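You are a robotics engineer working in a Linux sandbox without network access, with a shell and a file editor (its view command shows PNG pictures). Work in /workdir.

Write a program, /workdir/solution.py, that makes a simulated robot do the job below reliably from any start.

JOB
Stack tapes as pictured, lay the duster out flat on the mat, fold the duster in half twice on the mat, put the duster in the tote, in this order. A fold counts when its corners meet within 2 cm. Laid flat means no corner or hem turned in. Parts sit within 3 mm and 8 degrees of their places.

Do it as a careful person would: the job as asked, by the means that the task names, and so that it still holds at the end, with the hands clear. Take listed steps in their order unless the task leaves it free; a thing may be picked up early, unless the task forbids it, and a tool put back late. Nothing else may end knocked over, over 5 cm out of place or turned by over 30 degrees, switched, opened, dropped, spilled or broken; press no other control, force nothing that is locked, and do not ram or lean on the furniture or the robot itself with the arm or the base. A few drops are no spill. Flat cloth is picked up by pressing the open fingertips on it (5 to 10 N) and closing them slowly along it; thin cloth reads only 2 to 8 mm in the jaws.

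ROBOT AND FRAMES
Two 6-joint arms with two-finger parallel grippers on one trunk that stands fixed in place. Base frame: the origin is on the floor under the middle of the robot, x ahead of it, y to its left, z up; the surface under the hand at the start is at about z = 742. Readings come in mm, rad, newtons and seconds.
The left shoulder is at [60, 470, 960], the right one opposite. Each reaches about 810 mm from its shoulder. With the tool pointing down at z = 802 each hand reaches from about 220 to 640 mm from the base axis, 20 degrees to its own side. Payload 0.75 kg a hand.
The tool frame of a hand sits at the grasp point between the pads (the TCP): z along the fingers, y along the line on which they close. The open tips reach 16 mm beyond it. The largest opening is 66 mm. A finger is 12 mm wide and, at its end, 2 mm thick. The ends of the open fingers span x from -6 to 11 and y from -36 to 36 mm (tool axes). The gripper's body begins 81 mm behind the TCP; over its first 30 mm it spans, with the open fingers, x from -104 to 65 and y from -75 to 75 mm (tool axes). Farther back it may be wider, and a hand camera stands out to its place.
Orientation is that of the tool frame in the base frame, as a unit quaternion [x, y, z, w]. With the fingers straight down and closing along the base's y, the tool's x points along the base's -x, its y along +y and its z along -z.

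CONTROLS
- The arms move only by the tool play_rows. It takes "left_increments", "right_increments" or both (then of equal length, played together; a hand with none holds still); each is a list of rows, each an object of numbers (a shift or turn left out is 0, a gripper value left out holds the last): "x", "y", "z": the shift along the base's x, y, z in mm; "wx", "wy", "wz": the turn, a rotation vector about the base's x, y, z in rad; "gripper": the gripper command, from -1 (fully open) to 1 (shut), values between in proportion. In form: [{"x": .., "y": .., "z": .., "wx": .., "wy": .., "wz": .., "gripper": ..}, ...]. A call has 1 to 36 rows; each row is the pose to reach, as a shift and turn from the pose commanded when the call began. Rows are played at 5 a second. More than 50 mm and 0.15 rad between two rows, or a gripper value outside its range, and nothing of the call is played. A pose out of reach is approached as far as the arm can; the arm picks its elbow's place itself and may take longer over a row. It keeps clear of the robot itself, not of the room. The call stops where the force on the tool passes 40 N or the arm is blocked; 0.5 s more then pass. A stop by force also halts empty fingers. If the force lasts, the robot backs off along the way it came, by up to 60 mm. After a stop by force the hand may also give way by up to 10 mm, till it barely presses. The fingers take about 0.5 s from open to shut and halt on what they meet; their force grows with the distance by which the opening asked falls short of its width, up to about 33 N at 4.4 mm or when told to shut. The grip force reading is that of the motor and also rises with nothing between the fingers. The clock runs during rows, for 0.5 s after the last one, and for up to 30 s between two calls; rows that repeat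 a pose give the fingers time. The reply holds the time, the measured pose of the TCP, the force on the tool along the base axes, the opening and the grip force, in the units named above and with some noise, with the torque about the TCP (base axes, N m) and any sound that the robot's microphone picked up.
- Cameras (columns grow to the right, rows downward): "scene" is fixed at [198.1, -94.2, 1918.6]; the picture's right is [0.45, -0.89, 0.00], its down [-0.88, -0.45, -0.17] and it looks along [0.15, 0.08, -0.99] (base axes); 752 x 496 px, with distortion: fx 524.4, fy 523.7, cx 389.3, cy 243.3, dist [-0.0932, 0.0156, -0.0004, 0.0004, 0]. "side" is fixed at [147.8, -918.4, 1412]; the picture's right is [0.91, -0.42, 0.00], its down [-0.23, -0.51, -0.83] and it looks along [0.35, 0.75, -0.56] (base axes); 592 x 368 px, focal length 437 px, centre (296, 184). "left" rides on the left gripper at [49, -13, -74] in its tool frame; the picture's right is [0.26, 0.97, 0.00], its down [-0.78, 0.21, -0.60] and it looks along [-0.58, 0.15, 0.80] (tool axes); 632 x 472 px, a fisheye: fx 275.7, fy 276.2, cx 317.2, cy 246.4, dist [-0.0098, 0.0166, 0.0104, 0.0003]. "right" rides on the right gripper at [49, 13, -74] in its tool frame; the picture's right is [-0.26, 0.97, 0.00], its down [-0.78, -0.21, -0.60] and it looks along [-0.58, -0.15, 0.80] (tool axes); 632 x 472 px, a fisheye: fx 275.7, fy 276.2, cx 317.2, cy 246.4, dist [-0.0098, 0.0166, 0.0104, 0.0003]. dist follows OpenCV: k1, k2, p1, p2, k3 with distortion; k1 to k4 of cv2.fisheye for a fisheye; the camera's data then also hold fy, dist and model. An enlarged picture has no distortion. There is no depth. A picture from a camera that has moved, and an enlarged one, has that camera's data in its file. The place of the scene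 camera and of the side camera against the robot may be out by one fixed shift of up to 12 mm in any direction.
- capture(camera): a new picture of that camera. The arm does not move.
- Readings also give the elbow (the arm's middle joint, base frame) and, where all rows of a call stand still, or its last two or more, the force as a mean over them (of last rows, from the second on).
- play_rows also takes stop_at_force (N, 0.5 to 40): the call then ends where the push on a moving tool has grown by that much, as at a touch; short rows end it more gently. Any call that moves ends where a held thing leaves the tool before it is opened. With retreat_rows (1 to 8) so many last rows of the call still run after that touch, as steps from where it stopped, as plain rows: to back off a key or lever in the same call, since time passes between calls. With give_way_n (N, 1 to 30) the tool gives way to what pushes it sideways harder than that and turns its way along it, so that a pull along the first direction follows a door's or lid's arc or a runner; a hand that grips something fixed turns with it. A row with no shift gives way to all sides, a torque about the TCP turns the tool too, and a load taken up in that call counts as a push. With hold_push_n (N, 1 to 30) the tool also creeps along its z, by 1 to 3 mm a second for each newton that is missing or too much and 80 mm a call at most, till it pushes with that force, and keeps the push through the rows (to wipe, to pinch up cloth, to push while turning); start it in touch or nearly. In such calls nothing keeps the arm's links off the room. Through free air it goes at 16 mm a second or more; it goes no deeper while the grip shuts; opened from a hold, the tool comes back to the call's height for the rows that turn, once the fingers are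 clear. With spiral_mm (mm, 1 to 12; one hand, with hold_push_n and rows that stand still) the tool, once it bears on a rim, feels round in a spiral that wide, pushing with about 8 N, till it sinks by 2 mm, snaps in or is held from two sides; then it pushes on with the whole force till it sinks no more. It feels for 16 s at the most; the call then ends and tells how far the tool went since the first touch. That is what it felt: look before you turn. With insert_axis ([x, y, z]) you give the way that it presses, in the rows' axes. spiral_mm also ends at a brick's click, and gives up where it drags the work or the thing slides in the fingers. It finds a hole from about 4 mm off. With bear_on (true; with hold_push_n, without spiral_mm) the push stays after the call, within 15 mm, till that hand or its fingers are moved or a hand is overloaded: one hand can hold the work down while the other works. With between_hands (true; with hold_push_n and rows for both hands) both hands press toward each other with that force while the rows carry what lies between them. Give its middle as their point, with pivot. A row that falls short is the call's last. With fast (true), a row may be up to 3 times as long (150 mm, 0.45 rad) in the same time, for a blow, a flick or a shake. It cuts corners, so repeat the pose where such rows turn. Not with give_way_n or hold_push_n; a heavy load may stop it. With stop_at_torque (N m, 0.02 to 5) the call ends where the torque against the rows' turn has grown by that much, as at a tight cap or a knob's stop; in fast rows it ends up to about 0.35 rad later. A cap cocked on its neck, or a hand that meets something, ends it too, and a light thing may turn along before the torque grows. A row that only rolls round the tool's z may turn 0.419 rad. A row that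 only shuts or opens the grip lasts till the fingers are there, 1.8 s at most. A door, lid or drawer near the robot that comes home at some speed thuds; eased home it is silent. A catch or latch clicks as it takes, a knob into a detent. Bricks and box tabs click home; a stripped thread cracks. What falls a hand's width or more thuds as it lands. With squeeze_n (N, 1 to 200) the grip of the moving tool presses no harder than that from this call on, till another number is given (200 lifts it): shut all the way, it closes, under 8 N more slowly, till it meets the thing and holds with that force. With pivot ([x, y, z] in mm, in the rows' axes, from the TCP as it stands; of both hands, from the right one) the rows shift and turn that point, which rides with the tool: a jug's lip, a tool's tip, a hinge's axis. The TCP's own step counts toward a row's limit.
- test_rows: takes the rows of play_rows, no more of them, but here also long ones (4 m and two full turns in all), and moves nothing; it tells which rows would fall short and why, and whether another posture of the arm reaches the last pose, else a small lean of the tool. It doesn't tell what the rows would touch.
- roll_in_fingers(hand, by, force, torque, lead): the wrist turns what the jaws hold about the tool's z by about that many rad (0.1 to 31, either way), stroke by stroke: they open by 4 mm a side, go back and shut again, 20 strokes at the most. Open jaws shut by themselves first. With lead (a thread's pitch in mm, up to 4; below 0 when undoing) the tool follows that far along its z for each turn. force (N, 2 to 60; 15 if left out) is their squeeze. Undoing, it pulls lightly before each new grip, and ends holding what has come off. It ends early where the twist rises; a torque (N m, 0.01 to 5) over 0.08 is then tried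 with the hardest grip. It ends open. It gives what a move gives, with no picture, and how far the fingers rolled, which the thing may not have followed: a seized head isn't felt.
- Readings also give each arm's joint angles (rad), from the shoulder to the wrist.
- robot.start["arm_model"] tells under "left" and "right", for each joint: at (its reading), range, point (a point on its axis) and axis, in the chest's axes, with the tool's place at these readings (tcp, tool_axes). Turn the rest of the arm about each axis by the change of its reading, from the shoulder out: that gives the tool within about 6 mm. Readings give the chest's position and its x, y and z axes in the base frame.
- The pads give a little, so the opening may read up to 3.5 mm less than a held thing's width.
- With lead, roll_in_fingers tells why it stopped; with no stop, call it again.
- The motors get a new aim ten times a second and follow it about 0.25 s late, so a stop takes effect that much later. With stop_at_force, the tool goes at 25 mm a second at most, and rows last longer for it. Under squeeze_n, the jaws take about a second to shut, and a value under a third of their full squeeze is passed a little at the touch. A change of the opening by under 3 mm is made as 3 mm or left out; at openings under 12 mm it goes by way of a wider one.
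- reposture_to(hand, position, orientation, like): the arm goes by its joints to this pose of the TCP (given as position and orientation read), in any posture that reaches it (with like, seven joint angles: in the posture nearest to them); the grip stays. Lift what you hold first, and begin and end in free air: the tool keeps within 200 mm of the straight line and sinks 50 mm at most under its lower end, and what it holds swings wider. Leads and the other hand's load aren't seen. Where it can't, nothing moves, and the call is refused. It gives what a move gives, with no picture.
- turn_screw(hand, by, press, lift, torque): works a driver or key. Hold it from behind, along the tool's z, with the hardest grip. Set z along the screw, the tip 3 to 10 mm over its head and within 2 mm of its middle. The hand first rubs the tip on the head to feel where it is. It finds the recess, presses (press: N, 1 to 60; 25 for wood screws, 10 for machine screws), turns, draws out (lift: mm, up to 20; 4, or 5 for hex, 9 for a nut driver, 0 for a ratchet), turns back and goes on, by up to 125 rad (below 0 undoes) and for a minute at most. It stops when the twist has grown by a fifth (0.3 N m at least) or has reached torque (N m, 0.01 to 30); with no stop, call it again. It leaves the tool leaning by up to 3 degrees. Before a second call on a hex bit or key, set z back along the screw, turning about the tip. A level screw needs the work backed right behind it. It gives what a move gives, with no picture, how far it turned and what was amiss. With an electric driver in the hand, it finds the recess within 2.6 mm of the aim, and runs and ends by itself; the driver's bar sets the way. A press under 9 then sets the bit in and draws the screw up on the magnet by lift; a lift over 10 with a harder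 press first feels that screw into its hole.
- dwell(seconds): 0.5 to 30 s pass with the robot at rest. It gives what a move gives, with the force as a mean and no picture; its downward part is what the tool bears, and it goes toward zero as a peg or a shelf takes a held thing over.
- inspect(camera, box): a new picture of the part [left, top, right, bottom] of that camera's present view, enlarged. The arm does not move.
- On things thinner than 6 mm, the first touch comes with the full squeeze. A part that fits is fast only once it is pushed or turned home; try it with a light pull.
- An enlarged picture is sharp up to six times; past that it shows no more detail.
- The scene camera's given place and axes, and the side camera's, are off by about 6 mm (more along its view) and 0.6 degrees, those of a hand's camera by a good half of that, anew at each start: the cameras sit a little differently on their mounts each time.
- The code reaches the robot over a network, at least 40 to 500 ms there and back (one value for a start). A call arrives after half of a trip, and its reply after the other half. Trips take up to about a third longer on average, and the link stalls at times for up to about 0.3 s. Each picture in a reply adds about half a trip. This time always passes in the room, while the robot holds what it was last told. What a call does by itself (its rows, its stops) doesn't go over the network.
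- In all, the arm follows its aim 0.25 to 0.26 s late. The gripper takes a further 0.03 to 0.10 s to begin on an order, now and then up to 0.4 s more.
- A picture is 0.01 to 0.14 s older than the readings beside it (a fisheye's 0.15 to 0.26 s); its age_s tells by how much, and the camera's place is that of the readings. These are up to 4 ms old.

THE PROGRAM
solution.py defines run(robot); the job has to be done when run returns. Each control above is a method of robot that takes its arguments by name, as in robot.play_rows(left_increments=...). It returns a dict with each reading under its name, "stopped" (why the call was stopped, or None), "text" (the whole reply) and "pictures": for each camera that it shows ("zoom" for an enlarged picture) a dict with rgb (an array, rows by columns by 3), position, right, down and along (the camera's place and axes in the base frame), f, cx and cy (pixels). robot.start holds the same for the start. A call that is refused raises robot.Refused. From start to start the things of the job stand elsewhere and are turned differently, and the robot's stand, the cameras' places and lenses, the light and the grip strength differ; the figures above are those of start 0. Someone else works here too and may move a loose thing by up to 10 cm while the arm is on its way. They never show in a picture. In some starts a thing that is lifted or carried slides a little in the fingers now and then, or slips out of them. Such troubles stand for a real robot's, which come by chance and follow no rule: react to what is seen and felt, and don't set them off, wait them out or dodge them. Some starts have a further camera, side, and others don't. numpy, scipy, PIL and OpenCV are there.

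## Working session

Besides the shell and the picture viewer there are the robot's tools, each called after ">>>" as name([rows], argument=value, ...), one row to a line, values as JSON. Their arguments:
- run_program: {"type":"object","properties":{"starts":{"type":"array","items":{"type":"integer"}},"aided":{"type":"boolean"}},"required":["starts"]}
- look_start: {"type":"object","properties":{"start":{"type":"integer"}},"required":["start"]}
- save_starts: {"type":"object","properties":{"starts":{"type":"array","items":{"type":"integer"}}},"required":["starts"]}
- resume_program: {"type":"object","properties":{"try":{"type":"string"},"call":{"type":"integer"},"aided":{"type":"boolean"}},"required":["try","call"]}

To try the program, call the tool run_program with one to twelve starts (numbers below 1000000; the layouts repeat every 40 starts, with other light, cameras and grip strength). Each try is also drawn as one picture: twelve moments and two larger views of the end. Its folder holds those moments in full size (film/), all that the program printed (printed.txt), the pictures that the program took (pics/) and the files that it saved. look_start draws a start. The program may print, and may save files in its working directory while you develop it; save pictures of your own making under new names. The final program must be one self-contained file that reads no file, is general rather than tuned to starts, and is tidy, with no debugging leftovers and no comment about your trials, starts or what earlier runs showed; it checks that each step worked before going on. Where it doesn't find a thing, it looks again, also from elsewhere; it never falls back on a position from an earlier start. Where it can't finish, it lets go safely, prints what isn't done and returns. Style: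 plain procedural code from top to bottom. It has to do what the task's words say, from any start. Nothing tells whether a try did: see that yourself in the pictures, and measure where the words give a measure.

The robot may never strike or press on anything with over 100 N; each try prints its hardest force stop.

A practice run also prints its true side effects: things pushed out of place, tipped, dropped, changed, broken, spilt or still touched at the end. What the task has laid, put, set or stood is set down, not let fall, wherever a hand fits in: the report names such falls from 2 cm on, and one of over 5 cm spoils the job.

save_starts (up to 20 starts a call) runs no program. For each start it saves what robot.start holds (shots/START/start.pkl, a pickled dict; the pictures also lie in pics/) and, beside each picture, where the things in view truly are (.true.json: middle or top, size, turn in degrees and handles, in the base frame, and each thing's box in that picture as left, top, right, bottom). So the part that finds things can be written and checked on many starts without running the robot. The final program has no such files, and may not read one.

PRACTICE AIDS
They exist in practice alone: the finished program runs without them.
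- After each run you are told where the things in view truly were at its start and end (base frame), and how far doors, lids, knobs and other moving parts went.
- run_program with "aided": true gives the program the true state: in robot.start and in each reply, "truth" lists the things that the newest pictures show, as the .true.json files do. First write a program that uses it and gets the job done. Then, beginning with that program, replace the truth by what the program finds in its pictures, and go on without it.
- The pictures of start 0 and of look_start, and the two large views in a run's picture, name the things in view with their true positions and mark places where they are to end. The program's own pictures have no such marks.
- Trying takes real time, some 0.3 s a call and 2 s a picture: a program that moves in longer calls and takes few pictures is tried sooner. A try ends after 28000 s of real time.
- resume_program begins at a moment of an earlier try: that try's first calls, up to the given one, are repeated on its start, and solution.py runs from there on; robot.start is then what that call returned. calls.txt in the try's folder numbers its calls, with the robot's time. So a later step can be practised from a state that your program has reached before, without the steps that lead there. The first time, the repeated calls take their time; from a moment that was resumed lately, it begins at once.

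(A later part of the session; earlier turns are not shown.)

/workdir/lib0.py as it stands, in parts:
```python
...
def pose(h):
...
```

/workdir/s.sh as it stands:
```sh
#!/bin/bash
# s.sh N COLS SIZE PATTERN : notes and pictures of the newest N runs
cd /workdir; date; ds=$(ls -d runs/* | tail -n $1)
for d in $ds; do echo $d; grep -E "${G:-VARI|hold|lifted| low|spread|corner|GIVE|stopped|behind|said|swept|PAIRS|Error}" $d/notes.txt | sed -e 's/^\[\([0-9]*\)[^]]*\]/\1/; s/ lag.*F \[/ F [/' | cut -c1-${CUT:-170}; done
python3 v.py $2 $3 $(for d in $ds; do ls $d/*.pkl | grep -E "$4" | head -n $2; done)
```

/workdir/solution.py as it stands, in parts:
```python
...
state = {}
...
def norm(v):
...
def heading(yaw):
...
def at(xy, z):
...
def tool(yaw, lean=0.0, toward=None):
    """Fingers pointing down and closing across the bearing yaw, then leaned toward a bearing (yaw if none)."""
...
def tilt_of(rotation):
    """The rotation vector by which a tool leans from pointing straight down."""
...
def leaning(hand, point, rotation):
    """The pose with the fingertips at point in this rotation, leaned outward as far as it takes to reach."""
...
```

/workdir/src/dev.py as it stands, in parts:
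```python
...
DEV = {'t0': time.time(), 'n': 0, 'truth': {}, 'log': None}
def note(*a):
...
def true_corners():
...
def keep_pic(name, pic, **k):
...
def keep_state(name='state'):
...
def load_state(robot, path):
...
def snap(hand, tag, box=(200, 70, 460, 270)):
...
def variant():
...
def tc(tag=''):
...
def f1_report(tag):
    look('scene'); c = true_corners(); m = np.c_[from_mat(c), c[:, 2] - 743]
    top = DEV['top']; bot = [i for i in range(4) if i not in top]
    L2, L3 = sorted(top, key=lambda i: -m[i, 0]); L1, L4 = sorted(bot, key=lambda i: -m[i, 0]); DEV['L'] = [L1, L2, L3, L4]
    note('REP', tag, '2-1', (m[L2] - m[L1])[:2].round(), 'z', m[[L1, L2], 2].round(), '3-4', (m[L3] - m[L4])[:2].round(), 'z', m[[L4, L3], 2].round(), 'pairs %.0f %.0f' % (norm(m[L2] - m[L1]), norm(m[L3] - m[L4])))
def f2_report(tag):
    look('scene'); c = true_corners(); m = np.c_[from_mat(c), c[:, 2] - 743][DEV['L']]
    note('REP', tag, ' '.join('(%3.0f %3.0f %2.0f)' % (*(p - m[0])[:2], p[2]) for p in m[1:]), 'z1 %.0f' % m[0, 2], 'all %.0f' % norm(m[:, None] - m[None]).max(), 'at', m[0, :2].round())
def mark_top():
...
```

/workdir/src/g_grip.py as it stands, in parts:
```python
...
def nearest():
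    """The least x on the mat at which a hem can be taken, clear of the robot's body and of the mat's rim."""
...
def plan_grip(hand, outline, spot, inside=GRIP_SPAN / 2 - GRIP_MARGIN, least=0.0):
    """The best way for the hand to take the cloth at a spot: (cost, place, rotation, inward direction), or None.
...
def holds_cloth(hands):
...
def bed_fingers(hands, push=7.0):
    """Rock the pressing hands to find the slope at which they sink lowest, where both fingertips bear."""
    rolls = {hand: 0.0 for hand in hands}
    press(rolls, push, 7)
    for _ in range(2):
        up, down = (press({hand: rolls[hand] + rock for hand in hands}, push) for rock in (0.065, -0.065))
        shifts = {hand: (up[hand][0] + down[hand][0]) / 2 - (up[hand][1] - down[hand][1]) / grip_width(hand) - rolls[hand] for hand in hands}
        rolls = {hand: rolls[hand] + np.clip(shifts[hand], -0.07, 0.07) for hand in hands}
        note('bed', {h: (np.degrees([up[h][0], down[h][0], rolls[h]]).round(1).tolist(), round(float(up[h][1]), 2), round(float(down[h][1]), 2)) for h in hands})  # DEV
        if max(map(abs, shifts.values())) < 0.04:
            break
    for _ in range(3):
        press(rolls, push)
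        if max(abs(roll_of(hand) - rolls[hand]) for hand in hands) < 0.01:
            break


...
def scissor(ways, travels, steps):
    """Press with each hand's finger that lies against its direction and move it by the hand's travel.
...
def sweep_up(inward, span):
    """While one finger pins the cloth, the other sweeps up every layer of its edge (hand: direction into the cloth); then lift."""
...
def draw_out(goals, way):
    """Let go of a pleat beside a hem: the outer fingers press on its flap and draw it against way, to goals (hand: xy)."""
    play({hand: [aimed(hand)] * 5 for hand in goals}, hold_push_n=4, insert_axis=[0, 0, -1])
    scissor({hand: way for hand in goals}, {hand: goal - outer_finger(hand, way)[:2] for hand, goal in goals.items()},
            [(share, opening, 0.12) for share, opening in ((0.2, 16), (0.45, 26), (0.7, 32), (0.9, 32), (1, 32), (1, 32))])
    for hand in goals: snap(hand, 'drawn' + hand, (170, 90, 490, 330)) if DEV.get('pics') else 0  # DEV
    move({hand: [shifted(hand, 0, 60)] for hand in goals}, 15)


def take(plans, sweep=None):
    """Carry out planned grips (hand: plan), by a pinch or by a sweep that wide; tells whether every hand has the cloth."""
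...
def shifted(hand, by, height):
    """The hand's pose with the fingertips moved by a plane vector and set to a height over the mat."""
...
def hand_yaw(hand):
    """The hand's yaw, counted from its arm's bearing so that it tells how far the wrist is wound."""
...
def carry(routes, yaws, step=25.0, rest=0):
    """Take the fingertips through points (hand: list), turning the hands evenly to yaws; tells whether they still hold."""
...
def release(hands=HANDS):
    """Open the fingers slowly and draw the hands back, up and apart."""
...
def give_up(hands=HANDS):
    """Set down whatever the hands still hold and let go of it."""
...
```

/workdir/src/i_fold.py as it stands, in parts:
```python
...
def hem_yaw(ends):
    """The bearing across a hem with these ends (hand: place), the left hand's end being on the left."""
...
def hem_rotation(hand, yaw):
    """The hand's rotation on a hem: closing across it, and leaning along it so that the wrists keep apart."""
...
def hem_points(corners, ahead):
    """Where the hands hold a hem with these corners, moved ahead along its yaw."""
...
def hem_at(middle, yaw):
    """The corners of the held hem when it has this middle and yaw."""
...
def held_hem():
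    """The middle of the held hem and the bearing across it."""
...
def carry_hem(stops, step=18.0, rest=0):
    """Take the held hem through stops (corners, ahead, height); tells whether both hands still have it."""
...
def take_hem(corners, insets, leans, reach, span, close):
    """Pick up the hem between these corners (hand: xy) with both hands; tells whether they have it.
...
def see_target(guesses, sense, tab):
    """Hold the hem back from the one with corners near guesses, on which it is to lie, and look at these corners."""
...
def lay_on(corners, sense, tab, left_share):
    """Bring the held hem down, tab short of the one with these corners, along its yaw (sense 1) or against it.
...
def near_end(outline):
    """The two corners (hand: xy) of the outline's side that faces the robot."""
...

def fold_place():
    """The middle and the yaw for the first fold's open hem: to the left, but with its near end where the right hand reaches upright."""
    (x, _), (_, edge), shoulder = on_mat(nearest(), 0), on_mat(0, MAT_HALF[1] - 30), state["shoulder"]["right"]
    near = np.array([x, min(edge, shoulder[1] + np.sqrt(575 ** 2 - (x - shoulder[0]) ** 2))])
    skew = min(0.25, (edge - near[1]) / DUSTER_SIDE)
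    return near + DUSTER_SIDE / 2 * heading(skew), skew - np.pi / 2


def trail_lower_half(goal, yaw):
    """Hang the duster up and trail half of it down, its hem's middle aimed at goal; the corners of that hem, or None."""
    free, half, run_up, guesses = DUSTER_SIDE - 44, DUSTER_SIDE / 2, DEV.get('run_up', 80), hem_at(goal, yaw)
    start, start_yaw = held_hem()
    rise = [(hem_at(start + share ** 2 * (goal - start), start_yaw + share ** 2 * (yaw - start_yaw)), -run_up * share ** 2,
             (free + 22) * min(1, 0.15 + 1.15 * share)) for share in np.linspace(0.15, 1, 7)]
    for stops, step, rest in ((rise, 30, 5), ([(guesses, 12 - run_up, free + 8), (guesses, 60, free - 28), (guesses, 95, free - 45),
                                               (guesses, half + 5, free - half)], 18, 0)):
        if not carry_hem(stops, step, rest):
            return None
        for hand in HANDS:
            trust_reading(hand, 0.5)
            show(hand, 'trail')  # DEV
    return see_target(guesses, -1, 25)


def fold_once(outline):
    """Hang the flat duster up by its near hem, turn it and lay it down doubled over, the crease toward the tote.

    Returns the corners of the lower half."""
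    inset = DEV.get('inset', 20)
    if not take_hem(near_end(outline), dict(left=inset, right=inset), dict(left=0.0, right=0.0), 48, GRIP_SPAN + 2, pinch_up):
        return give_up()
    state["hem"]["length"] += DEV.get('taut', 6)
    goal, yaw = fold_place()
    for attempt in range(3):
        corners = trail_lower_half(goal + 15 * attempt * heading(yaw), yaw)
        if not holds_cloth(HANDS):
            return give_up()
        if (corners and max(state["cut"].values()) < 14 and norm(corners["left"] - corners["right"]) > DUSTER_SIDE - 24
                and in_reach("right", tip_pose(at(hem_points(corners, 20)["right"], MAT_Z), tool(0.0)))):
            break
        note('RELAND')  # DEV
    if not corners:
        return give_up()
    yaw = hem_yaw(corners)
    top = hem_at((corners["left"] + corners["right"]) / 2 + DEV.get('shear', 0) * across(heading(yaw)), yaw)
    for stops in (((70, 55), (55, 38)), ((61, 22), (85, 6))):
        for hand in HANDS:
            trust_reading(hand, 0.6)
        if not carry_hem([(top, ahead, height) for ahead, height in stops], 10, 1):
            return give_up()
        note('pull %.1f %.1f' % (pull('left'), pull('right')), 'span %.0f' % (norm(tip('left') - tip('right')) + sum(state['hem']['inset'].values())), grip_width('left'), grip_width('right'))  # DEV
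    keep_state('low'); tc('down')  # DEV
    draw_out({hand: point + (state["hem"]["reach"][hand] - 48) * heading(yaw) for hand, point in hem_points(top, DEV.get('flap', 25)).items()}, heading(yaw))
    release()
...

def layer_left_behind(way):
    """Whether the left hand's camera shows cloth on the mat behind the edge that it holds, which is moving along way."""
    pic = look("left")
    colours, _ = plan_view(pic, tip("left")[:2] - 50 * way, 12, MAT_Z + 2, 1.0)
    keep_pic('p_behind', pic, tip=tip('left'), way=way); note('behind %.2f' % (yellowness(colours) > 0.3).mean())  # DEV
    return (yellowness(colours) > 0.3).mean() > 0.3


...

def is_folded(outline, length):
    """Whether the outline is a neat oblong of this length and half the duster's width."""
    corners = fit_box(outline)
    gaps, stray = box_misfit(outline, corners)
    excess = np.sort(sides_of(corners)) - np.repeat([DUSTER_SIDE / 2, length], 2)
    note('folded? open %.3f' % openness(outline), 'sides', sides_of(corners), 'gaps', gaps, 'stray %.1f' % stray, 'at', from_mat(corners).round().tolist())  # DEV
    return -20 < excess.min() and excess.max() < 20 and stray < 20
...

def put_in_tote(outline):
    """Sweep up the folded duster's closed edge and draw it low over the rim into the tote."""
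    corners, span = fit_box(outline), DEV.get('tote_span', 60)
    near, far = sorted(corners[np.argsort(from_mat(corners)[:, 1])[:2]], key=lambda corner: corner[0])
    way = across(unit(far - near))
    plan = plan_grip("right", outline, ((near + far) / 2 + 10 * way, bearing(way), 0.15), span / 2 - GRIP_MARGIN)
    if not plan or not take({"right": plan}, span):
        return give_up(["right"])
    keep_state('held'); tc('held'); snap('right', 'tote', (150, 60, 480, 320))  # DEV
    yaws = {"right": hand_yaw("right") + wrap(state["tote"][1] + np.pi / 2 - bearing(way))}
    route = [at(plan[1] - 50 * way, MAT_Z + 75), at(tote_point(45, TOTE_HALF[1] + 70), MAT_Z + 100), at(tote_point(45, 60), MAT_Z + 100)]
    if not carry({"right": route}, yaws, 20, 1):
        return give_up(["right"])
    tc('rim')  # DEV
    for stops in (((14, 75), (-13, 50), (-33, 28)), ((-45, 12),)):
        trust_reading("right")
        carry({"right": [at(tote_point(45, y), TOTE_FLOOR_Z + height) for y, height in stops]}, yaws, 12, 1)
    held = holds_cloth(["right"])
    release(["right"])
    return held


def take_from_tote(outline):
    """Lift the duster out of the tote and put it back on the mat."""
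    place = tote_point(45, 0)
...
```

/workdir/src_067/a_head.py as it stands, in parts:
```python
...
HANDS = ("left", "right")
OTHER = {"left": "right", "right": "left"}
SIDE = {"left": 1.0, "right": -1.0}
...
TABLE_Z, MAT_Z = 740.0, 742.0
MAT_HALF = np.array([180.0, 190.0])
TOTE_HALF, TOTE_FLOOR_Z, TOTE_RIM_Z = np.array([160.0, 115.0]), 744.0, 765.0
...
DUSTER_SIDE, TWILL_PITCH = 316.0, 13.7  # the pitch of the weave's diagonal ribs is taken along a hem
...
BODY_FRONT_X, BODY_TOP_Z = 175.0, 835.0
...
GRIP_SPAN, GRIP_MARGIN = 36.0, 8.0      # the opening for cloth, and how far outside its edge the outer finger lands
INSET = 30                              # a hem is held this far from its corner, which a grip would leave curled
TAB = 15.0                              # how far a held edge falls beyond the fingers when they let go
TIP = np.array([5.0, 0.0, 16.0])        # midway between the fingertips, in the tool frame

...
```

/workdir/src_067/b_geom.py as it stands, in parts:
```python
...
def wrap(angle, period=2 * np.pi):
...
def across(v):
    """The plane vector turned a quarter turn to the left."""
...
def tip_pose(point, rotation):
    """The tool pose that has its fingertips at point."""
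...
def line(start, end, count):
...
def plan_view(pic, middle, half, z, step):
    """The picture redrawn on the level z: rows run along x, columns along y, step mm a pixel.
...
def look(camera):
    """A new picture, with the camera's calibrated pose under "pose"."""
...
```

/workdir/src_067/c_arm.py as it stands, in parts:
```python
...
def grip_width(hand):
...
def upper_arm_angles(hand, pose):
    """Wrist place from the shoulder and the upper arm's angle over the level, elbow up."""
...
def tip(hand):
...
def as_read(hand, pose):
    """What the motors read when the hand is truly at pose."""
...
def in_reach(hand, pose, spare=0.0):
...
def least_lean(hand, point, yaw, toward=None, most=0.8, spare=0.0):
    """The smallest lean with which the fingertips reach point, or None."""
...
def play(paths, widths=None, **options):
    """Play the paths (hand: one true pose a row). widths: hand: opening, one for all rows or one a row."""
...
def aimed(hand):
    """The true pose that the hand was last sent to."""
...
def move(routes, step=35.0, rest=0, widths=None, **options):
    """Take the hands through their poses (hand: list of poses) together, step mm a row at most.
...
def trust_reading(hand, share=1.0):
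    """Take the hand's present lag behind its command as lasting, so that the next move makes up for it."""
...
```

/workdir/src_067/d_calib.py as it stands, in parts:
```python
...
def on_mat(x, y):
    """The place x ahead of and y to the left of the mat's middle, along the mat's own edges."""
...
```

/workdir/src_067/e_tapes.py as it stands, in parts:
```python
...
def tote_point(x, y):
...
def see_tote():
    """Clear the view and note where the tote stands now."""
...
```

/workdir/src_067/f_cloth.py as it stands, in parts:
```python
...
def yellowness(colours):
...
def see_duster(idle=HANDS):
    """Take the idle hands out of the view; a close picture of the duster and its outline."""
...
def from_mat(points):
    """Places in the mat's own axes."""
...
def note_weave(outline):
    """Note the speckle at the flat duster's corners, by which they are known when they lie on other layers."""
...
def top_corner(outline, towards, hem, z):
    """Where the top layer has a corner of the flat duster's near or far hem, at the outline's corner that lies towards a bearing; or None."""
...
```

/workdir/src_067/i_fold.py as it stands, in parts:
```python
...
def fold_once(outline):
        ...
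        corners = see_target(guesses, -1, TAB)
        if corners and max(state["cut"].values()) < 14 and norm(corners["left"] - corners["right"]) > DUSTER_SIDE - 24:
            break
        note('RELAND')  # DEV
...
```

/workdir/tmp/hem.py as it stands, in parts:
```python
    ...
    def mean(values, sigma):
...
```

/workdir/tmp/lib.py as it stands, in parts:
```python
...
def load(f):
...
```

```bash
cd /workdir && G='VARI|hold|lifted|corner|GIVE|stopped|said|swept|REP|miss|pull|Error|RELAND|trail' ./s.sh 2 7 225 'p_drawn|p_top|p_a|p_b.p'
```

```text
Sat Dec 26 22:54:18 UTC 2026
runs/074_start3
271 VARI (20, 6, 80, 6)
279 corner left (array([1., 2.]), array([-150.9,  155.8]), 5.2)
280 corner right (array([1.1, 1. ]), array([-151.2, -161.3]), 4.6)
289 corner left (array([1., 0.]), array([-149.9,  155.8]), 14.9)
290 corner right (array([ 1., -0.]), array([-150.2, -161.3]), 3.2)
290 hold {'reach': {'left': 47.6, 'right': 47.8}, 'inset': {'left': 21.0, 'right': 20.1}} 317
291 stopped: stopped in row 3 (left hand): the held thing left the tool; the commanded pose is now the measured one
294 lifted left tip [348.3 168.6 782.7] F [-0.4, -0.6, -4.3] w 2.5 gf 8.8
294 lifted right tip [ 350.3 -110.9  778.6] F [1.1, 1.1, -5.1] w 2.7 gf 9.7
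295 trail left tip [ 593.   189.4 1040. ] F [-11.25, 5.64, -3.95] w 2.5 gf 9.0
295 trail right tip [ 324.7  130.1 1044.7] F [-1.23, -3.68, -0.2] w 2.5 gf 10.1
296 trail left tip [648.1 -44.7 851. ] F [-13.1, 6.7, 3.5] w 2.5 gf 9.2
296 trail right tip [ 376.1 -109.9  856.4] F [7.1, 7.4, -1.3] w 2.5 gf 9.6
299 corner left (array([2.1, 7.9]), array([163.9,  89.1]), 8.7)
300 corner right (array([-22.8,  16.4]), array([-147.1,   35.8]), 5.2)
300 RELAND
301 trail left tip [ 598.7  173.8 1026.1] F [8.91, -6.22, 1.39] w 2.5 gf 8.9
301 trail right tip [ 326.1  109.6 1040. ] F [-2.48, -7.04, -1.96] w 2.5 gf 9.1
302 trail left tip [647.7 -60.2 858.2] F [-5.3, 11.9, 3.8] w 2.5 gf 9.0
302 trail right tip [ 378.8 -125.6  855.8] F [7.6, 6.9, -0.4] w 2.5 gf 9.8
305 corner left (array([5.9, 9.9]), array([170.4,  71.3]), 10.3)
306 corner right (array([-22. ,  19.1]), array([-140.6,   21.2]), 5.9)
307 pull 0.9 -0.7 span 322 2.5 2.5
308 pull -0.2 -1.6 span 326 2.5 2.5
316 swept {'left': '3/-0/5 2/-2/-1 5/-5/-3 10/-7/-3 7/-6/-2 6/-5/-3', 'right': '3/-0/-1 3/1/-1 0/1/-1 -0/-0/-1 2/1/-1 2/1/-1'}
323 said: left hand out of reach, approached as far as the arm can: row 7 (row 7: joint 4 at its end (1 is at the shoulder); short by 2.0 mm and 0.07 rad)
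326 REP F1 2-1 [ 12. -85.] z [5. 2.] 3-4 [  0. -19.] z [7. 3.] pairs 86 19
327 top corner near score 0.22 fine 0.17 [151.   50.6] box [172.8  81.1]
327 miss left False
328 top corner near score 0.31 fine 0.30 [-140.3    0.9] box [-146.6   23.2]
328 miss right False
330 corner left (array([ 20.6, -25.5]), array([-121. ,    2.8]), 9.1)
330 GIVE UP {'left': 52.1, 'right': 51.9}
333 said: left hand out of reach, approached as far as the arm can: row 4 (row 4: joint 4 at its end (1 is at the shoulder); short by 2.0 mm and 0.122 rad)
337 REP F2 ( 12 -85  2) (-302 -69  3) (-302 -50  7) z1 5 all 316 at [164.  70.]
338 top corner far score 0.21 fine 0.26 [148.2  68.2] box [172.7  81.2]
runs/075_start3
271 VARI (16, 8, 110, 6)
279 corner left (array([1., 2.]), array([-150.9,  155.8]), 7.3)
280 corner right (array([1.2, 1. ]), array([-151.1, -161.3]), 4.5)
289 corner left (array([0.6, 0. ]), array([-150.2,  155.8]), 19.6)
290 corner right (array([ 2., -0.]), array([-149.1, -161.3]), 3.7)
290 hold {'reach': {'left': 47.0, 'right': 46.9}, 'inset': {'left': 16.7, 'right': 16.1}} 317
291 stopped: stopped in row 3 (left hand): the held thing left the tool; the commanded pose is now the measured one
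294 lifted left tip [346.7 173.2 782.3] F [-0.5, -0.9, -5.3] w 2.7 gf 6.3
294 lifted right tip [ 350.  -115.3  778.2] F [0.5, 1.6, -4.6] w 2.7 gf 6.0
295 trail left tip [ 590.1  219.5 1041.1] F [-12.18, 5.44, -5.04] w 2.7 gf 6.7
295 trail right tip [ 311.6  157.  1042.8] F [-4.51, -12.39, -3.95] w 2.7 gf 5.5
296 trail left tip [651.5 -47.9 851.6] F [-13.0, 2.3, 4.5] w 2.7 gf 6.5
296 trail right tip [ 372.3 -111.3  858.1] F [8.8, 7.8, -0.9] w 2.7 gf 5.7
299 corner left (array([-0.1,  7.2]), array([163.6,  91.3]), 8.7)
300 corner right (array([-21.4,  18.5]), array([-145.7,   34.8]), 5.7)
300 RELAND
301 trail left tip [ 595.5  206.7 1025.1] F [1.55, -1.54, -2.7] w 2.7 gf 6.5
301 trail right tip [ 314.6  138.7 1038.2] F [-4.25, -12.33, -4.15] w 2.7 gf 5.3
302 trail left tip [651.8 -59.4 860.8] F [-8.5, 11.9, 4.2] w 2.7 gf 6.8
302 trail right tip [ 372.3 -127.   855.8] F [7.9, 6.7, -0.9] w 2.7 gf 5.2
305 corner left (array([9.6, 7.7]), array([170.2,  67.5]), 9.0)
306 corner right (array([-20. ,  19.2]), array([-141. ,   19.1]), 6.0)
307 pull 0.8 -0.9 span 322 2.7 2.7
308 pull 0.2 -2.3 span 326 2.7 2.7
316 swept {'left': '3/0/5 3/-5/-1 9/-6/-2 9/-7/-2 8/-6/-2 6/-5/-2', 'right': '2/-2/-1 2/0/-1 -2/-1/-1 1/0/-1 0/1/-0 0/1/-1'}
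323 said: left hand out of reach, approached as far as the arm can: row 7 (row 7: joint 4 at its end (1 is at the shoulder); short by 1.0 mm and 0.07 rad)
326 REP F1 2-1 [  7. -79.] z [5. 2.] 3-4 [ -1. -21.] z [6. 2.] pairs 79 21
327 top corner near score 0.21 fine 0.25 [143.8  54.9] box [172.1  76.8]
327 miss left False
328 top corner near score 0.32 fine 0.53 [-141.8   -2.5] box [-151.1   19.7]
328 miss right False
330 corner left (array([ 21.4, -27.1]), array([-124. ,   -1.8]), 9.8)
330 GIVE UP {'left': 51.9, 'right': 52.1}
333 said: left hand out of reach, approached as far as the arm can: row 4 (row 4: joint 4 at its end (1 is at the shoulder); short by 2.0 mm and 0.122 rad)
337 REP F2 (  7 -79  2) (-305 -73  2) (-304 -52  6) z1 5 all 314 at [164.  68.]
338 top corner far score 0.19 fine 0.18 [174.   81.8] box [172.1  76.3]
```

View /workdir/tmp/m.png

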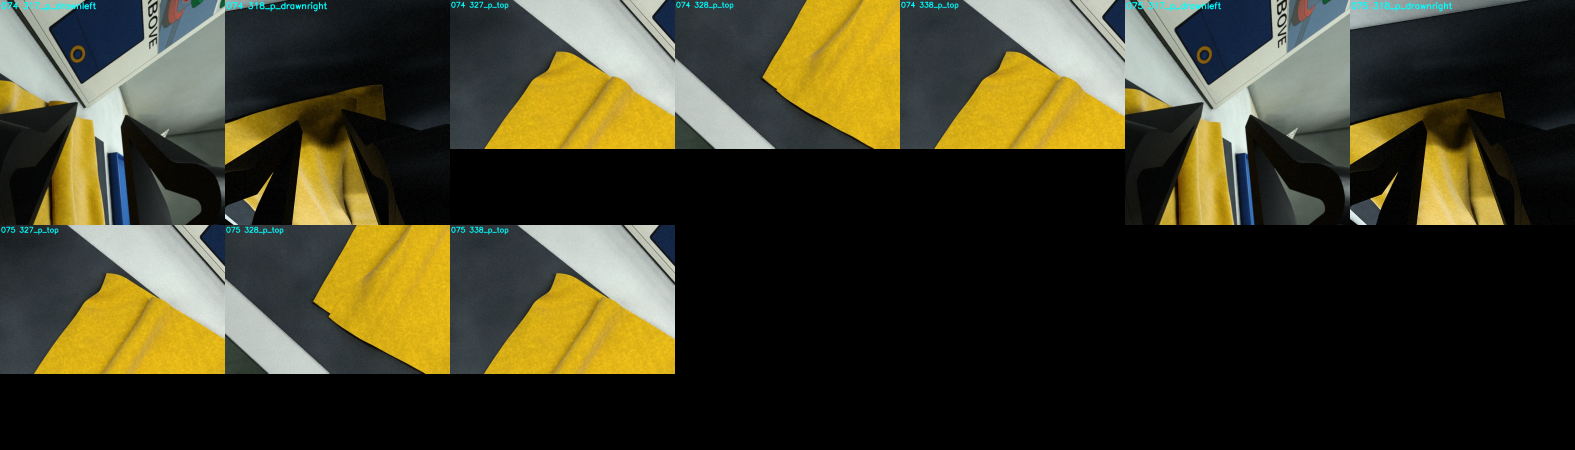

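```bash
cd /workdir && cat tmp/lib.py | head -20; python3 - <<'EOF'
import sys; sys.path.insert(0,'/workdir')
import solution as S, pickle, numpy as np
st,tr,n=pickle.load(open('runs/067_start3/271_state.pkl','rb')); S.state.update(st)
print(st['mat'], st['shoulder'])
for h in S.HANDS:
  S.state['errors'][h]=np.zeros(18)
for z in (0,40,115,290):
  out=[]
  for d in range(560,760,15):
    p=S.at(st['shoulder']['left'][:2]+d*S.heading(-0.6),742+z); pose=S.leaning('left',p,S.tool(-0.6)); out.append('%d:%.2f'%(d,S.norm(S.tilt_of(pose[1]))))
  print(z,' '.join(out))
for r in ('072','074'):
  import glob
  f=glob.glob('runs/%s_start3/*_low.pkl'%r)[0]; s2=pickle.load(open(f,'rb'))[0]
  print(r,{h:(s2['aim'][h][0].round(),S.tilt_of(s2['aim'][h][1]).round(2).tolist()) for h in S.HANDS})
print(st['errors'] if 0 else '')
EOF
```

```text
import sys, glob, pickle
src = ''.join(open(f).read() for f in sorted(glob.glob('/workdir/src/[a-z]_*.py'))) + open('/workdir/src/dev.py').read()
exec(compile(src, 'src', 'exec'))
def note(*a): pass
def load(f):
    d = pickle.load(open(f, 'rb')); p = d['pic']; p['rgb'] = cv2.imdecode(p['png'], 1); state['mat'] = d['mat']; return d
(array([474.1,  32.5]), np.float64(0.0014993645432132524)) {'left': array([ 60.1, 470. , 960. ]), 'right': array([  60.1, -470. ,  960. ])}
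0 560:0.00 575:0.00 590:0.08 605:0.16 620:0.20 635:0.28 650:0.36 665:0.44 680:0.52 695:0.60 710:0.68 725:0.80 740:1.28 755:1.28
40 560:0.00 575:0.00 590:0.08 605:0.16 620:0.20 635:0.28 650:0.36 665:0.44 680:0.52 695:0.60 710:0.68 725:0.76 740:0.84 755:1.00
115 560:0.00 575:0.04 590:0.12 605:0.20 620:0.24 635:0.32 650:0.40 665:0.48 680:0.52 695:0.60 710:0.68 725:0.76 740:0.88 755:0.96
290 560:0.28 575:0.32 590:0.40 605:0.44 620:0.52 635:0.60 650:0.64 665:0.72 680:0.76 695:0.84 710:0.92 725:1.00 740:1.08 755:1.16
072 {'left': (array([608.,  63., 750.]), [-0.32, -0.46, 0.0]), 'right': (array([336.,  71., 764.]), [0.12, -0.06, 0.0])}
074 {'left': (array([621.,  19., 737.]), [-0.78, -0.96, 0.0]), 'right': (array([363., -34., 764.]), [-0.02, 0.02, 0.0])}
```

```bash
cd /workdir && python3 - <<'EOF'
p='src/i_fold.py'; s=open(p).read()
old=s[s.index('def fold_place('):s.index('def trail_lower_half(')]
new='''def open_hand():
    """The hand on whose side the folded duster's open edges lie: the side to which the mat stands."""
    return "left" if state["mat"][0][1] > 0 else "right"


def fold_place():
    """The middle of the first fold's open hem and the bearing across it: askew, so that both hands reach it steeply."""
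    side = SIDE[open_hand()]
    far_y = side * min(side * on_mat(0, side * (MAT_HALF[1] - 15))[1], 245)
    near = np.array([on_mat(nearest(), 0)[0], far_y - side * DUSTER_SIDE * np.sin(FOLD_SKEW)])
    return near + DUSTER_SIDE / 2 * heading(side * FOLD_SKEW), side * (FOLD_SKEW - np.pi / 2)


'''
s=s.replace(old,new)
s=s.replace('''        corners = trail_lower_half(goal + 15 * attempt * heading(yaw), yaw)''','''        corners = trail_lower_half(goal, yaw)''')
s=s.replace('''    for attempt in range(3):
        corners = trail''','''    for _ in range(3):
        corners = trail''')
s=s.replace('''        if (corners and max(state["cut"].values()) < 14 and norm(corners["left"] - corners["right"]) > DUSTER_SIDE - 24
                and in_reach("right", tip_pose(at(hem_points(corners, 20)["right"], MAT_Z), tool(0.0)))):
''','''        if corners and max(state["cut"].values()) < 14 and norm(corners["left"] - corners["right"]) > DUSTER_SIDE - 24:
''')
s=s.replace('''    for stops in (((70, 55), (55, 38)), ((61, 22), (85, 6))):''','''    near = OTHER[open_hand()]
    state["hem"]["lean"][near] = least_lean(near, at(hem_points(top, 10)[near], MAT_Z), yaw - SIDE[near] * np.pi / 2, spare=20) or 0.0
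    for stops in (((70, 55), (53, 38)), ((59, 22), (DEV.get('inward', 82), 6))):''')
old=s[s.index('def layer_left_behind('):s.index('def is_folded(')]
new='''def layer_left_behind(hand, way):
    """Whether the hand's camera shows cloth on the mat behind the edge that it holds, which is moving along way."""
    pic = look(hand)
    colours, _ = plan_view(pic, tip(hand)[:2] - 50 * way, 12, MAT_Z + 2, 1.0)
    keep_pic('p_behind', pic, tip=tip(hand), way=way); note('behind %.2f' % (yellowness(colours) > 0.3).mean())  # DEV
    return (yellowness(colours) > 0.3).mean() > 0.3


def draw_nearer():
    """Draw the oblong by its held end until both hands reach over its other end; the corners expected there, or None."""
    start, yaw = held_hem()
    for length in range(DUSTER_LENGTHS, 0, -10):
        guesses = hem_at(start + length * heading(yaw), yaw)
        if all(in_reach(hand, tip_pose(at(point, MAT_Z + 15), hem_rotation(hand, yaw)), 15) for hand, point in hem_points(guesses, -45).items()):
            break
    room = min(point[0] - BODY_FRONT_X - 90 for point in hem_points(guesses, 0).values()) / np.cos(yaw)
    back = np.clip(room, 190, DEV.get('back', 250))
    height = np.interp(back, (190, 220, 250), (170, 143, 105))
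    note('draw', length, 'back', back)  # DEV
    if not carry_hem([(guesses, (-length - back) / 2, 0.7 * height), (guesses, -back, height)], rest=1):
        return None
    for hand in HANDS:
        trust_reading(hand, 0.5)
    return carry_hem([(guesses, -165, min(145, height + 20))]) and guesses


def iron_hem(way):
    """Let go of a hem that was turned over along way, and stroke it flat with the opening fingers."""
    play({hand: [aimed(hand)] * 3 for hand in HANDS}, {hand: [14, 20, 24] for hand in HANDS})
    move({hand: [shifted(hand, 0, 60)] for hand in HANDS}, 15)
    snap(open_hand(), 'a')  # DEV
    aside = {hand: 14 * SIDE[hand] * across(way) * (hand == open_hand()) for hand in HANDS}
    move({hand: [shifted(hand, aside[hand] - back * way, height) for back, height in ((45, 60), (45, 17), (14, 15))] for hand in HANDS},
         12, 1, {hand: 0 for hand in HANDS})
    play({hand: [aimed(hand)] * 5 for hand in HANDS}, hold_push_n=4, insert_axis=[0, 0, -1])
    scissor({hand: way for hand in HANDS}, {hand: 0 * way for hand in HANDS}, line((0, 0, DEV.get('iron', 0.04)), (0, 64, DEV.get('iron', 0.04)), 5))
    move({hand: [shifted(hand, 0, 60)] for hand in HANDS}, 15)
    snap(open_hand(), 'b')  # DEV


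def fold_again(outline):
    """Draw the oblong nearer by its near end, then turn that end over onto the other; the open corner below, or None."""
    span, first, second = DEV.get('sweep', 52), open_hand(), OTHER[open_hand()]
    if not take_hem(near_end(outline), {first: INSET - 2, second: 8}, {first: 0.48, second: 0.56}, span - GRIP_MARGIN, span,
                    lambda inward: sweep_up(inward, span)):
        return give_up()
    state["hem"]["length"] -= 4
    keep_state('held'); tc('held')  # DEV
    start, yaw = held_hem()
    carry_hem([(hem_at(start, yaw), 45, 50)], rest=1)
    if layer_left_behind(first, heading(yaw)):
        carry_hem([(hem_at(start, yaw), -20, 15)], rest=1)
        return give_up()
    tab = state["hem"]["reach"][first] + DEV.get('tab', 6)
    guesses = draw_nearer()
    corners = guesses and see_target(guesses, 1, tab)
    if not corners or not lay_on(corners, 1, tab, float(first == "left")):
        return give_up()
    iron_hem(heading(held_hem()[1]))
    release()
    return corners[first]


'''.replace('DUSTER_LENGTHS','int(DUSTER_SIDE) - 40')
s=s.replace(old,new)
old=s[s.index('def put_in_tote('):s.index('def take_from_tote(')]
new='''def put_in_tote(outline):
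    """Sweep up the folded duster's last crease, lift it over the rim and trail it down in the tote."""
    ends, span = near_end(outline), DEV.get('tote_span', 60)
    yaw = hem_yaw(ends)
    plan = plan_grip("right", outline, ((ends["left"] + ends["right"]) / 2 + 10 * heading(yaw), yaw, 0.1), span / 2 - GRIP_MARGIN)
    if not plan or not take({"right": plan}, span):
        return give_up(["right"])
    keep_state('held'); snap('right', 'tote', (150, 60, 480, 320))  # DEV
    free, start = DUSTER_SIDE / 2 - span + GRIP_MARGIN, tip("right")[:2]
    if not carry({"right": [at(start + 25 * heading(yaw), MAT_Z + free - 20), at(start + 50 * heading(yaw), MAT_Z + free + 55)]}, {"right": hand_yaw("right")}, 20):
        return give_up(["right"])
    yaws = {"right": hand_yaw("right") + wrap(state["tote"][1] - yaw)}
    carry({"right": line(tip("right"), at(tote_point(135, 0), MAT_Z + free + 55), 4)}, yaws, 20, 3)
    f2_report('hung'); keep_pic('p_side', look('scene'))  # DEV
    for stops in (((128, free + 25), (100, free - 2), (45, free - 30), (5, 45)), ((-10, 14),)):
        trust_reading("right", 0.7)
        carry({"right": [at(tote_point(x, 0), TOTE_FLOOR_Z + height) for x, height in stops]}, yaws, 12, 1)
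    held = holds_cloth(["right"])
    f2_report('landed')  # DEV
    release(["right"])
    return held


'''
s=s.replace(old,new)
open(p,'w').write(s)
p='src/g_grip.py'; s=open(p).read()
s=s.replace("((0.2, 16), (0.45, 26), (0.7, 32), (0.9, 32), (1, 32), (1, 32))","((0.05, 12), (0.2, 17), (0.45, 25), (0.7, 30), (0.9, 30), (1, 30), (1, 30))")
open(p,'w').write(s)
p='src/a_head.py'; s=open(p).read()
s=s.replace("TIP = np","FOLD_SKEW = 0.6                         # how far the folded duster's long side is turned from straight ahead\nTIP = np")
open(p,'w').write(s)
p='src/dev.py'; s=open(p).read()
s=s.replace("""m = np.c_[from_mat(c), c[:, 2] - 743]
    top""","""m = np.c_[c[:, :2] @ fold_axes().T, c[:, 2] - 743]
    top""").replace("m = np.c_[from_mat(c), c[:, 2] - 743][DEV['L']]","m = np.c_[c[:, :2] @ fold_axes(c).T, c[:, 2] - 743][DEV['L']]").replace("'at', m[0, :2].round())","'at', from_mat(c[DEV['L'][0]]).round())")
s+='''def fold_axes(c=None):
    s = SIDE[open_hand()]; a = heading(s * FOLD_SKEW)
    if c is not None and from_mat(c)[:, 1].mean() < -200: a = heading(state['tote'][1])
    return np.array([a, s * across(a)])
'''
open(p,'w').write(s)
EOF
cat > exp.py <<'EOF'
@guarded
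def run(robot):
    V = [(3, 271, {}), (2, 268, {})][variant()]; DEV.update(V[2])
    load_state(robot, '/workdir/runs/067_start%d/%d_state.pkl' % V[:2]); DEV['pics'] = True; note('VARI', V)
    o = see_duster()[1]; note_weave(o); s = SIDE[open_hand()]
    below = fold_once(o)
    if below:
        o = see_duster()[1]; f1_report('F1'); yaw = hem_yaw(below)
        for h in HANDS: t = top_corner(o, yaw + SIDE[h] * 0.75 * np.pi, 'near', MAT_Z + 5); note('miss', h, t is not None and t - below[h])
        below = fold_again(o)
        o = see_duster()[1]; f2_report('F2'); top_corner(o, s * (FOLD_SKEW + np.pi / 4), 'far', MAT_Z + 9)
        see_tote(); put_in_tote(o); o = see_duster()[1]; f2_report('END'); top_corner(o, s * np.pi / 4, 'far', MAT_Z + 11)
EOF
ls runs/067_start{2,0}/2[5-9]*_state.pkl runs/067_start0/3[0-3]*_state.pkl; echo 0 > tmp/variant; ./mk.sh; python3 chk.py
```

```text
runs/067_start0/258_state.pkl
runs/067_start0/285_state.pkl
runs/067_start0/310_state.pkl
runs/067_start0/322_state.pkl
runs/067_start2/254_state.pkl
runs/067_start2/268_state.pkl
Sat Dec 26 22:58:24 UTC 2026
```

>>> resume_program(try="067_start3", call=271, aided=true)

```text
start 3: the program ran to its end; ended at 667 s after 137 calls; force stops 0; side effects: none; picture: runs/076_start3/film.png
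truly, at the start (base frame, mm): black tape roll middle [424.0, 278.0, 749.0], turned 124.0 degrees; red tape roll middle [339.0, 471.0, 749.0], turned -166.0 degrees; green tape roll middle [475.0, 504.0, 749.0], turned 110.0 degrees; yellow tape roll middle [316.0, 306.0, 749.0], turned 169.0 degrees; duster middle [578.0, 340.0, 758.0], its own corners [[629.0, 381.0, 741.0], [667.0, 300.0, 755.0], [513.0, 340.0, 741.0], [504.0, 439.0, 741.0]], 25% lying open; mat top [468.0, 32.0, 742.0], turned -90.0 degrees; tote top [513.0, -303.0, 744.0], turned -90.0 degrees; tote middle [468.0, -303.0, 782.0], turned -90.0 degrees
truly, at the end (base frame, mm): black tape roll middle [351.0, -304.0, 753.0], turned 63.0 degrees; red tape roll middle [353.0, -302.0, 772.0], turned 105.0 degrees; green tape roll middle [353.0, -303.0, 791.0], turned 16.0 degrees; yellow tape roll middle [352.0, -304.0, 810.0], turned 111.0 degrees; duster middle [485.0, -298.0, 753.0], its own corners [[553.0, -227.0, 758.0], [569.0, -246.0, 761.0], [557.0, -231.0, 760.0], [559.0, -241.0, 761.0]], 23% lying open; mat top [468.0, 32.0, 742.0], turned -90.0 degrees; tote top [513.0, -303.0, 744.0], turned -90.0 degrees; wire hank middle [345.0, -781.0, 753.0], turned 90.0 degrees; wire hank middle [433.0, -824.0, 753.0], turned 90.0 degrees; wire hank middle [331.0, -868.0, 753.0], turned 90.0 degrees; tote middle [468.0, -303.0, 782.0], turned -90.0 degrees; wire hank middle [438.0, -923.0, 753.0], turned 90.0 degrees
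```

```bash
cd /workdir && G='VARI|hold|corner|GIVE|stopped|said|swept|REP|miss|pull|Error|RELAND|draw|behind' ./s.sh 1 5 310 'p_drawn|p_top|p_a|p_b.p|p_tote' ; python3 v.py 5 310 $(ls runs/076*/*.pkl | grep -E 'p_drawn|p_top|p_a|p_b.p|p_tote') $(ls runs/076*/*cloth.pkl | tail -n 3 | head -n 1)
```

```text
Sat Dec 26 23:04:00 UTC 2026
runs/076_start3
271 VARI (3, 271, {})
279 corner left (array([1., 2.]), array([-150.9,  155.8]), 5.0)
280 corner right (array([1.4, 1. ]), array([-150.9, -161.3]), 4.5)
288 corner left (array([ 0.7, -1. ]), array([-150.2,  154.8]), 12.3)
289 corner right (array([ 1., -0.]), array([-149.9, -161.3]), 2.7)
289 hold {'reach': {'left': 46.3, 'right': 47.3}, 'inset': {'left': 20.1, 'right': 19.5}} 316
297 corner left (array([-0.7,  0.3]), array([109.5, 177.3]), 7.6)
298 corner right (array([-8.2, 10.1]), array([-152.8,    7.5]), 4.2)
299 pull 0.7 -0.7 span 321 2.1 2.3
300 pull -0.1 0.6 span 320 2.1 2.3
309 swept {'left': '3/1/-0 4/-1/-1 3/-2/-1 3/-2/-1 2/-2/-1 1/-1/-0 0/-1/-1', 'right': '-1/0/-1 6/0/-1 10/3/-1 -3/-1/-1 4/2/-1 -1/0/-1 -1/0/-1'}
319 REP F1 2-1 [ 5. -7.] z [0. 6.] 3-4 [ -2. -11.] z [6. 4.] pairs 10 11
320 top corner near score 0.54 fine 0.55 [113.7 177.6] box [112. 186.]
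320 miss left [4.3 0.3]
321 top corner near score 0.23 fine 0.13 [-140.9   -9.3] box [-154.2    8. ]
321 miss right False
323 corner left (array([-1.1, -1.7]), array([-154.2,    6.1]), 6.0)
324 corner right (array([ 0.3, -3.9]), array([ -73.9, -113.4]), 2.0)
333 corner left (array([ 2.5, -0.1]), array([-152. ,    7.4]), 7.8)
334 corner right (array([ 2.3, -2.2]), array([ -70.8, -113.9]), 4.7)
334 hold {'reach': {'left': 40.3, 'right': 42.5}, 'inset': {'left': 33.6, 'right': 10.5}} 146
336 stopped: stopped in row 3 (right hand): the held thing left the tool; the commanded pose is now the measured one
339 stopped: stopped in row 2 (right hand): the held thing left the tool; the commanded pose is now the measured one
340 swept {'left': '-2/-1/-0 -6/-1/0 -1/-2/0 -5/-3/0 -9/-3/0 -4/-4/0', 'right': '-4/-0/0 -4/-0/0 -0/-0/0 -2/-0/0 -1/-1/0 -2/-1/0'}
345 behind 0.00
345 draw 26 back 202.05526765845056
349 corner left (array([  2.8, -16.3]), array([-54.1,  55.1]), 5.2)
350 corner right (array([ 10.6, -24.3]), array([ 40.8, -61.3]), 5.0)
363 swept {'left': '-6/-1/0 -8/-1/-0 -4/-1/-0 0/-1/-0 2/-2/-1', 'right': '1/-1/-4 -2/-0/-5 -0/1/-6 0/1/-6 0/1/-6'}
372 REP F2 ( -1   3  7) ( 18 -30  0) (  4 -32 15) z1 0 all 39 at [-57.  53.]
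373 top corner far score 0.19 fine 0.21 [-38.3  37.8] box [-43.7  65.9]
390 stopped: stopped in row 2 (right hand): the held thing left the tool; the commanded pose is now the measured one
391 swept {'right': '-1/1/-0 -2/0/-0 2/1/-0 -1/1/-0 -4/0/-0 -1/2/1'}
397 REP hung ( 11  13 55) (  8  -1 39) ( 16   8 58) z1 37 all 28 at [ 141. -275.]
401 REP landed ( -5  15 16) ( 11  -4 18) ( -1  10 18) z1 19 all 25 at [  89. -275.]
407 REP END ( -6  14 15) ( 10  -5 18) ( -2  10 17) z1 18 all 25 at [  91. -273.]
408 top corner far score 0.49 fine 0.66 [  92.9 -261.7] box [ 109.1 -260.3]
```

View /workdir/tmp/m.png

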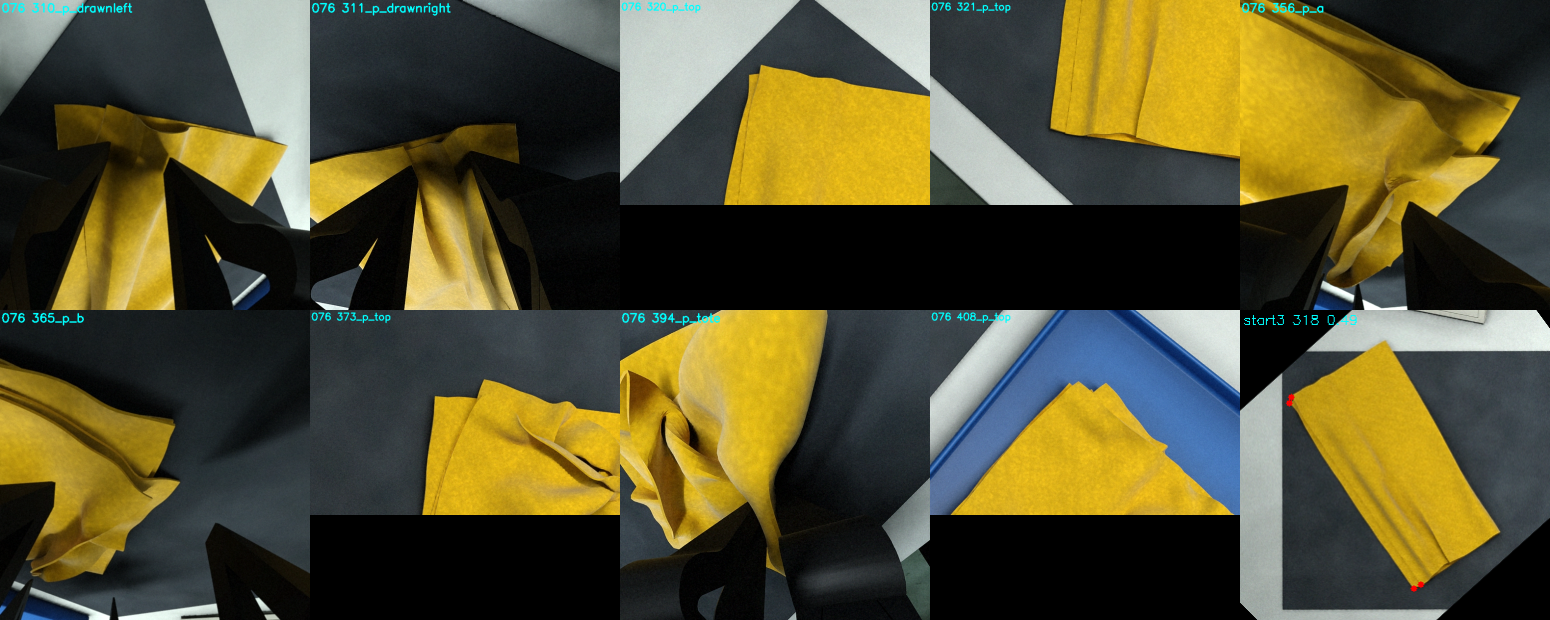

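```bash
cd /workdir && python3 - <<'EOF'
exec(open('tmp/lib.py').read())
f=sorted(glob.glob('runs/076_start3/*_held.pkl'))[0]; st=pickle.load(open(f,'rb'))[0]; state.update(st)
print(state['hem'], state['aim']['left'][0], state['aim']['right'][0])
start=(aimed('left')[0]+aimed('right')[0])[:2]/2; yaw=hem_yaw({h:aimed(h)[0][:2] for h in HANDS}); print(start,yaw)
for L in (200,160,120,80,40):
    g=hem_at(start+L*heading(yaw),yaw)
    for h,p in hem_points(g,-45).items():
        pose=tip_pose(at(p,MAT_Z+15),hem_rotation(h,yaw)); w,sl=upper_arm_angles(h,as_read(h,pose)); w0,_=upper_arm_angles(h,pose); print(L,h,p,w,w0,round(norm(w)),round(sl,2))
EOF
grep -E "held|mid|low" runs/076_start3/notes.txt | grep -v stopped | cut -c1-200
```

```text
{'inset': {'left': np.float64(33.58970157461422), 'right': np.float64(10.475806224079276)}, 'lean': {'left': 0.48, 'right': 0.56}, 'length': np.float64(142.00078859694958), 'reach': {'left': np.float64(40.30474112573626), 'right': np.float64(42.48754240216161)}} [365.7  40.1 784.5] [421.2 -60.8 789.5]
[397.3 -11.3] 0.6005404043350704
200 left [504.1 107.2] [ 390.3 -288.8  -12.7] [ 390.2 -284.3   -9.4] 486 0.61
200 right [559.4  26.4] [560.9 403.8 -18.8] [561.6 405.4 -17.6] 691 -0.03
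160 left [471.   84.6] [ 357.1 -311.1  -12.7] [ 357.2 -306.9   -9.4] 474 0.64
160 right [526.4   3.8] [527.9 381.2 -18.7] [528.6 382.8 -17.6] 651 -0.03
120 left [438.  62.] [ 323.9 -333.4  -12.8] [ 324.2 -329.5   -9.4] 465 0.66
120 right [493.4 -18.8] [494.9 358.5 -18.5] [495.6 360.2 -17.6] 611 -0.03
80 left [405.   39.4] [ 290.7 -355.8  -12.9] [ 291.2 -352.1   -9.4] 460 0.67
80 right [460.4 -41.4] [461.2 335.4 -18.4] [462.6 337.6 -17.6] 571 0.31
40 left [372.   16.8] [ 257.5 -378.1  -13. ] [ 258.2 -374.7   -9.4] 458 0.68
40 right [427.4 -64. ] [427.9 312.5 -18.4] [429.6 314.9 -17.6] 530 0.47
[343 565s 143r] held [[104, 175, 750], [-114, 13, 795], [-119, 14, 791], [107, 178, 743]] spread 283
[353 579s 172r] low left [-67.6  -5.3] [-2.4 -4.7  3.2] 4.2
[353 579s 172r] low right [ -7.7 -77.8] [-1.7 -0.8 -0.4] 3.0
```

```bash
cd /workdir && python3 - <<'EOF'
p='src/i_fold.py'; s=open(p).read()
s=s.replace("for stops in (((70, 55), (53, 38)), ((59, 22), (DEV.get('inward', 82), 6))):","for stops in (((80, 55), (DEV.get('over', 66), 38)), ((DEV.get('over', 66) + 6, 22), (DEV.get('over', 66) + 27, 6))):")
s=s.replace("(guesses, half + 5, free - half)], 18, 0)):","(guesses, half + 10, free - half)], 18, 0)):")
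s=s.replace("    return see_target(guesses, -1, 25)","    return see_target(guesses, -1, 32)")
s=s.replace("    keep_state('held'); tc('held')  # DEV\n    start, yaw = held_hem()\n","    keep_state('held'); held_report('held'); snap(first, 'held', (170, 90, 490, 330))  # DEV\n    start, yaw = held_hem()\n")
s=s.replace("    iron_hem(heading(held_hem()[1]))\n","    held_report('low'); snap(first, 'low', (170, 90, 490, 330))  # DEV\n    iron_hem(heading(held_hem()[1]))\n")
open(p,'w').write(s)
EOF
cat >> src/dev.py <<'EOF'
def held_report(tag):
    look('scene'); c = true_corners()[DEV['L']]; h = open_hand(); way = heading(held_hem()[1]); ax = np.array([way, SIDE[h] * across(way)])
    note('REP', tag, 'from tip', [np.r_[ax @ (p - tip(h))[:2], p[2] - tip(h)[2]].round().astype(int).tolist() for p in c], 'span %.0f' % norm(tip('left') - tip('right')), [grip_width(h) for h in HANDS])
EOF
cat > exp.py <<'EOF'
@guarded
def run(robot):
    V = [(3, 271, {}), (2, 268, {})][variant()]; DEV.update(V[2])
    load_state(robot, '/workdir/runs/067_start%d/%d_state.pkl' % V[:2]); DEV['pics'] = True; note('VARI', V)
    o = see_duster()[1]; note_weave(o); s = SIDE[open_hand()]
    below = fold_once(o)
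    if below:
        o = see_duster()[1]; f1_report('F1'); yaw = hem_yaw(below); is_folded(o, 316)
        for h in HANDS: t = top_corner(o, yaw + SIDE[h] * 0.75 * np.pi, 'near', MAT_Z + 5); note('miss', h, t is not None and t - below[h])
        below = fold_again(o)
        o = see_duster()[1]; f2_report('F2'); top_corner(o, s * (FOLD_SKEW + np.pi / 4), 'far', MAT_Z + 9)
        see_tote(); put_in_tote(o); o = see_duster()[1]; f2_report('END'); top_corner(o, s * np.pi / 4, 'far', MAT_Z + 11)
EOF
cat > t.sh <<'EOF'
#!/bin/bash
# t.sh N : notes and pictures of the newest N fold trials
cd /workdir; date; ds=$(ls -d runs/* | tail -n $1)
for d in $ds; do echo $d; grep -E "${G:-VARI|hold|GIVE|stopped: .*(force|block)|said|REP|miss|Error|RELAND|draw |behind|folded|corner (l|r)}" $d/notes.txt | sed -e 's/^\[\([0-9]*\)[^]]*\]/\1/; s/array(//g; s/ at \[\[.*//' | cut -c1-${CUT:-150}; done
python3 v.py ${2:-6} ${3:-260} $(for d in $ds; do (ls $d/*.pkl | grep -E "${P:-p_held|p_low|p_a|p_b.p|p_top|p_drawn}"; ls $d/*cloth.pkl | sed -n ${C:-2,3}p) | sort; done)
EOF
chmod +x t.sh; echo 0 > tmp/variant; ./mk.sh; python3 chk.py
```

```text
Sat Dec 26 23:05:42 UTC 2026
```

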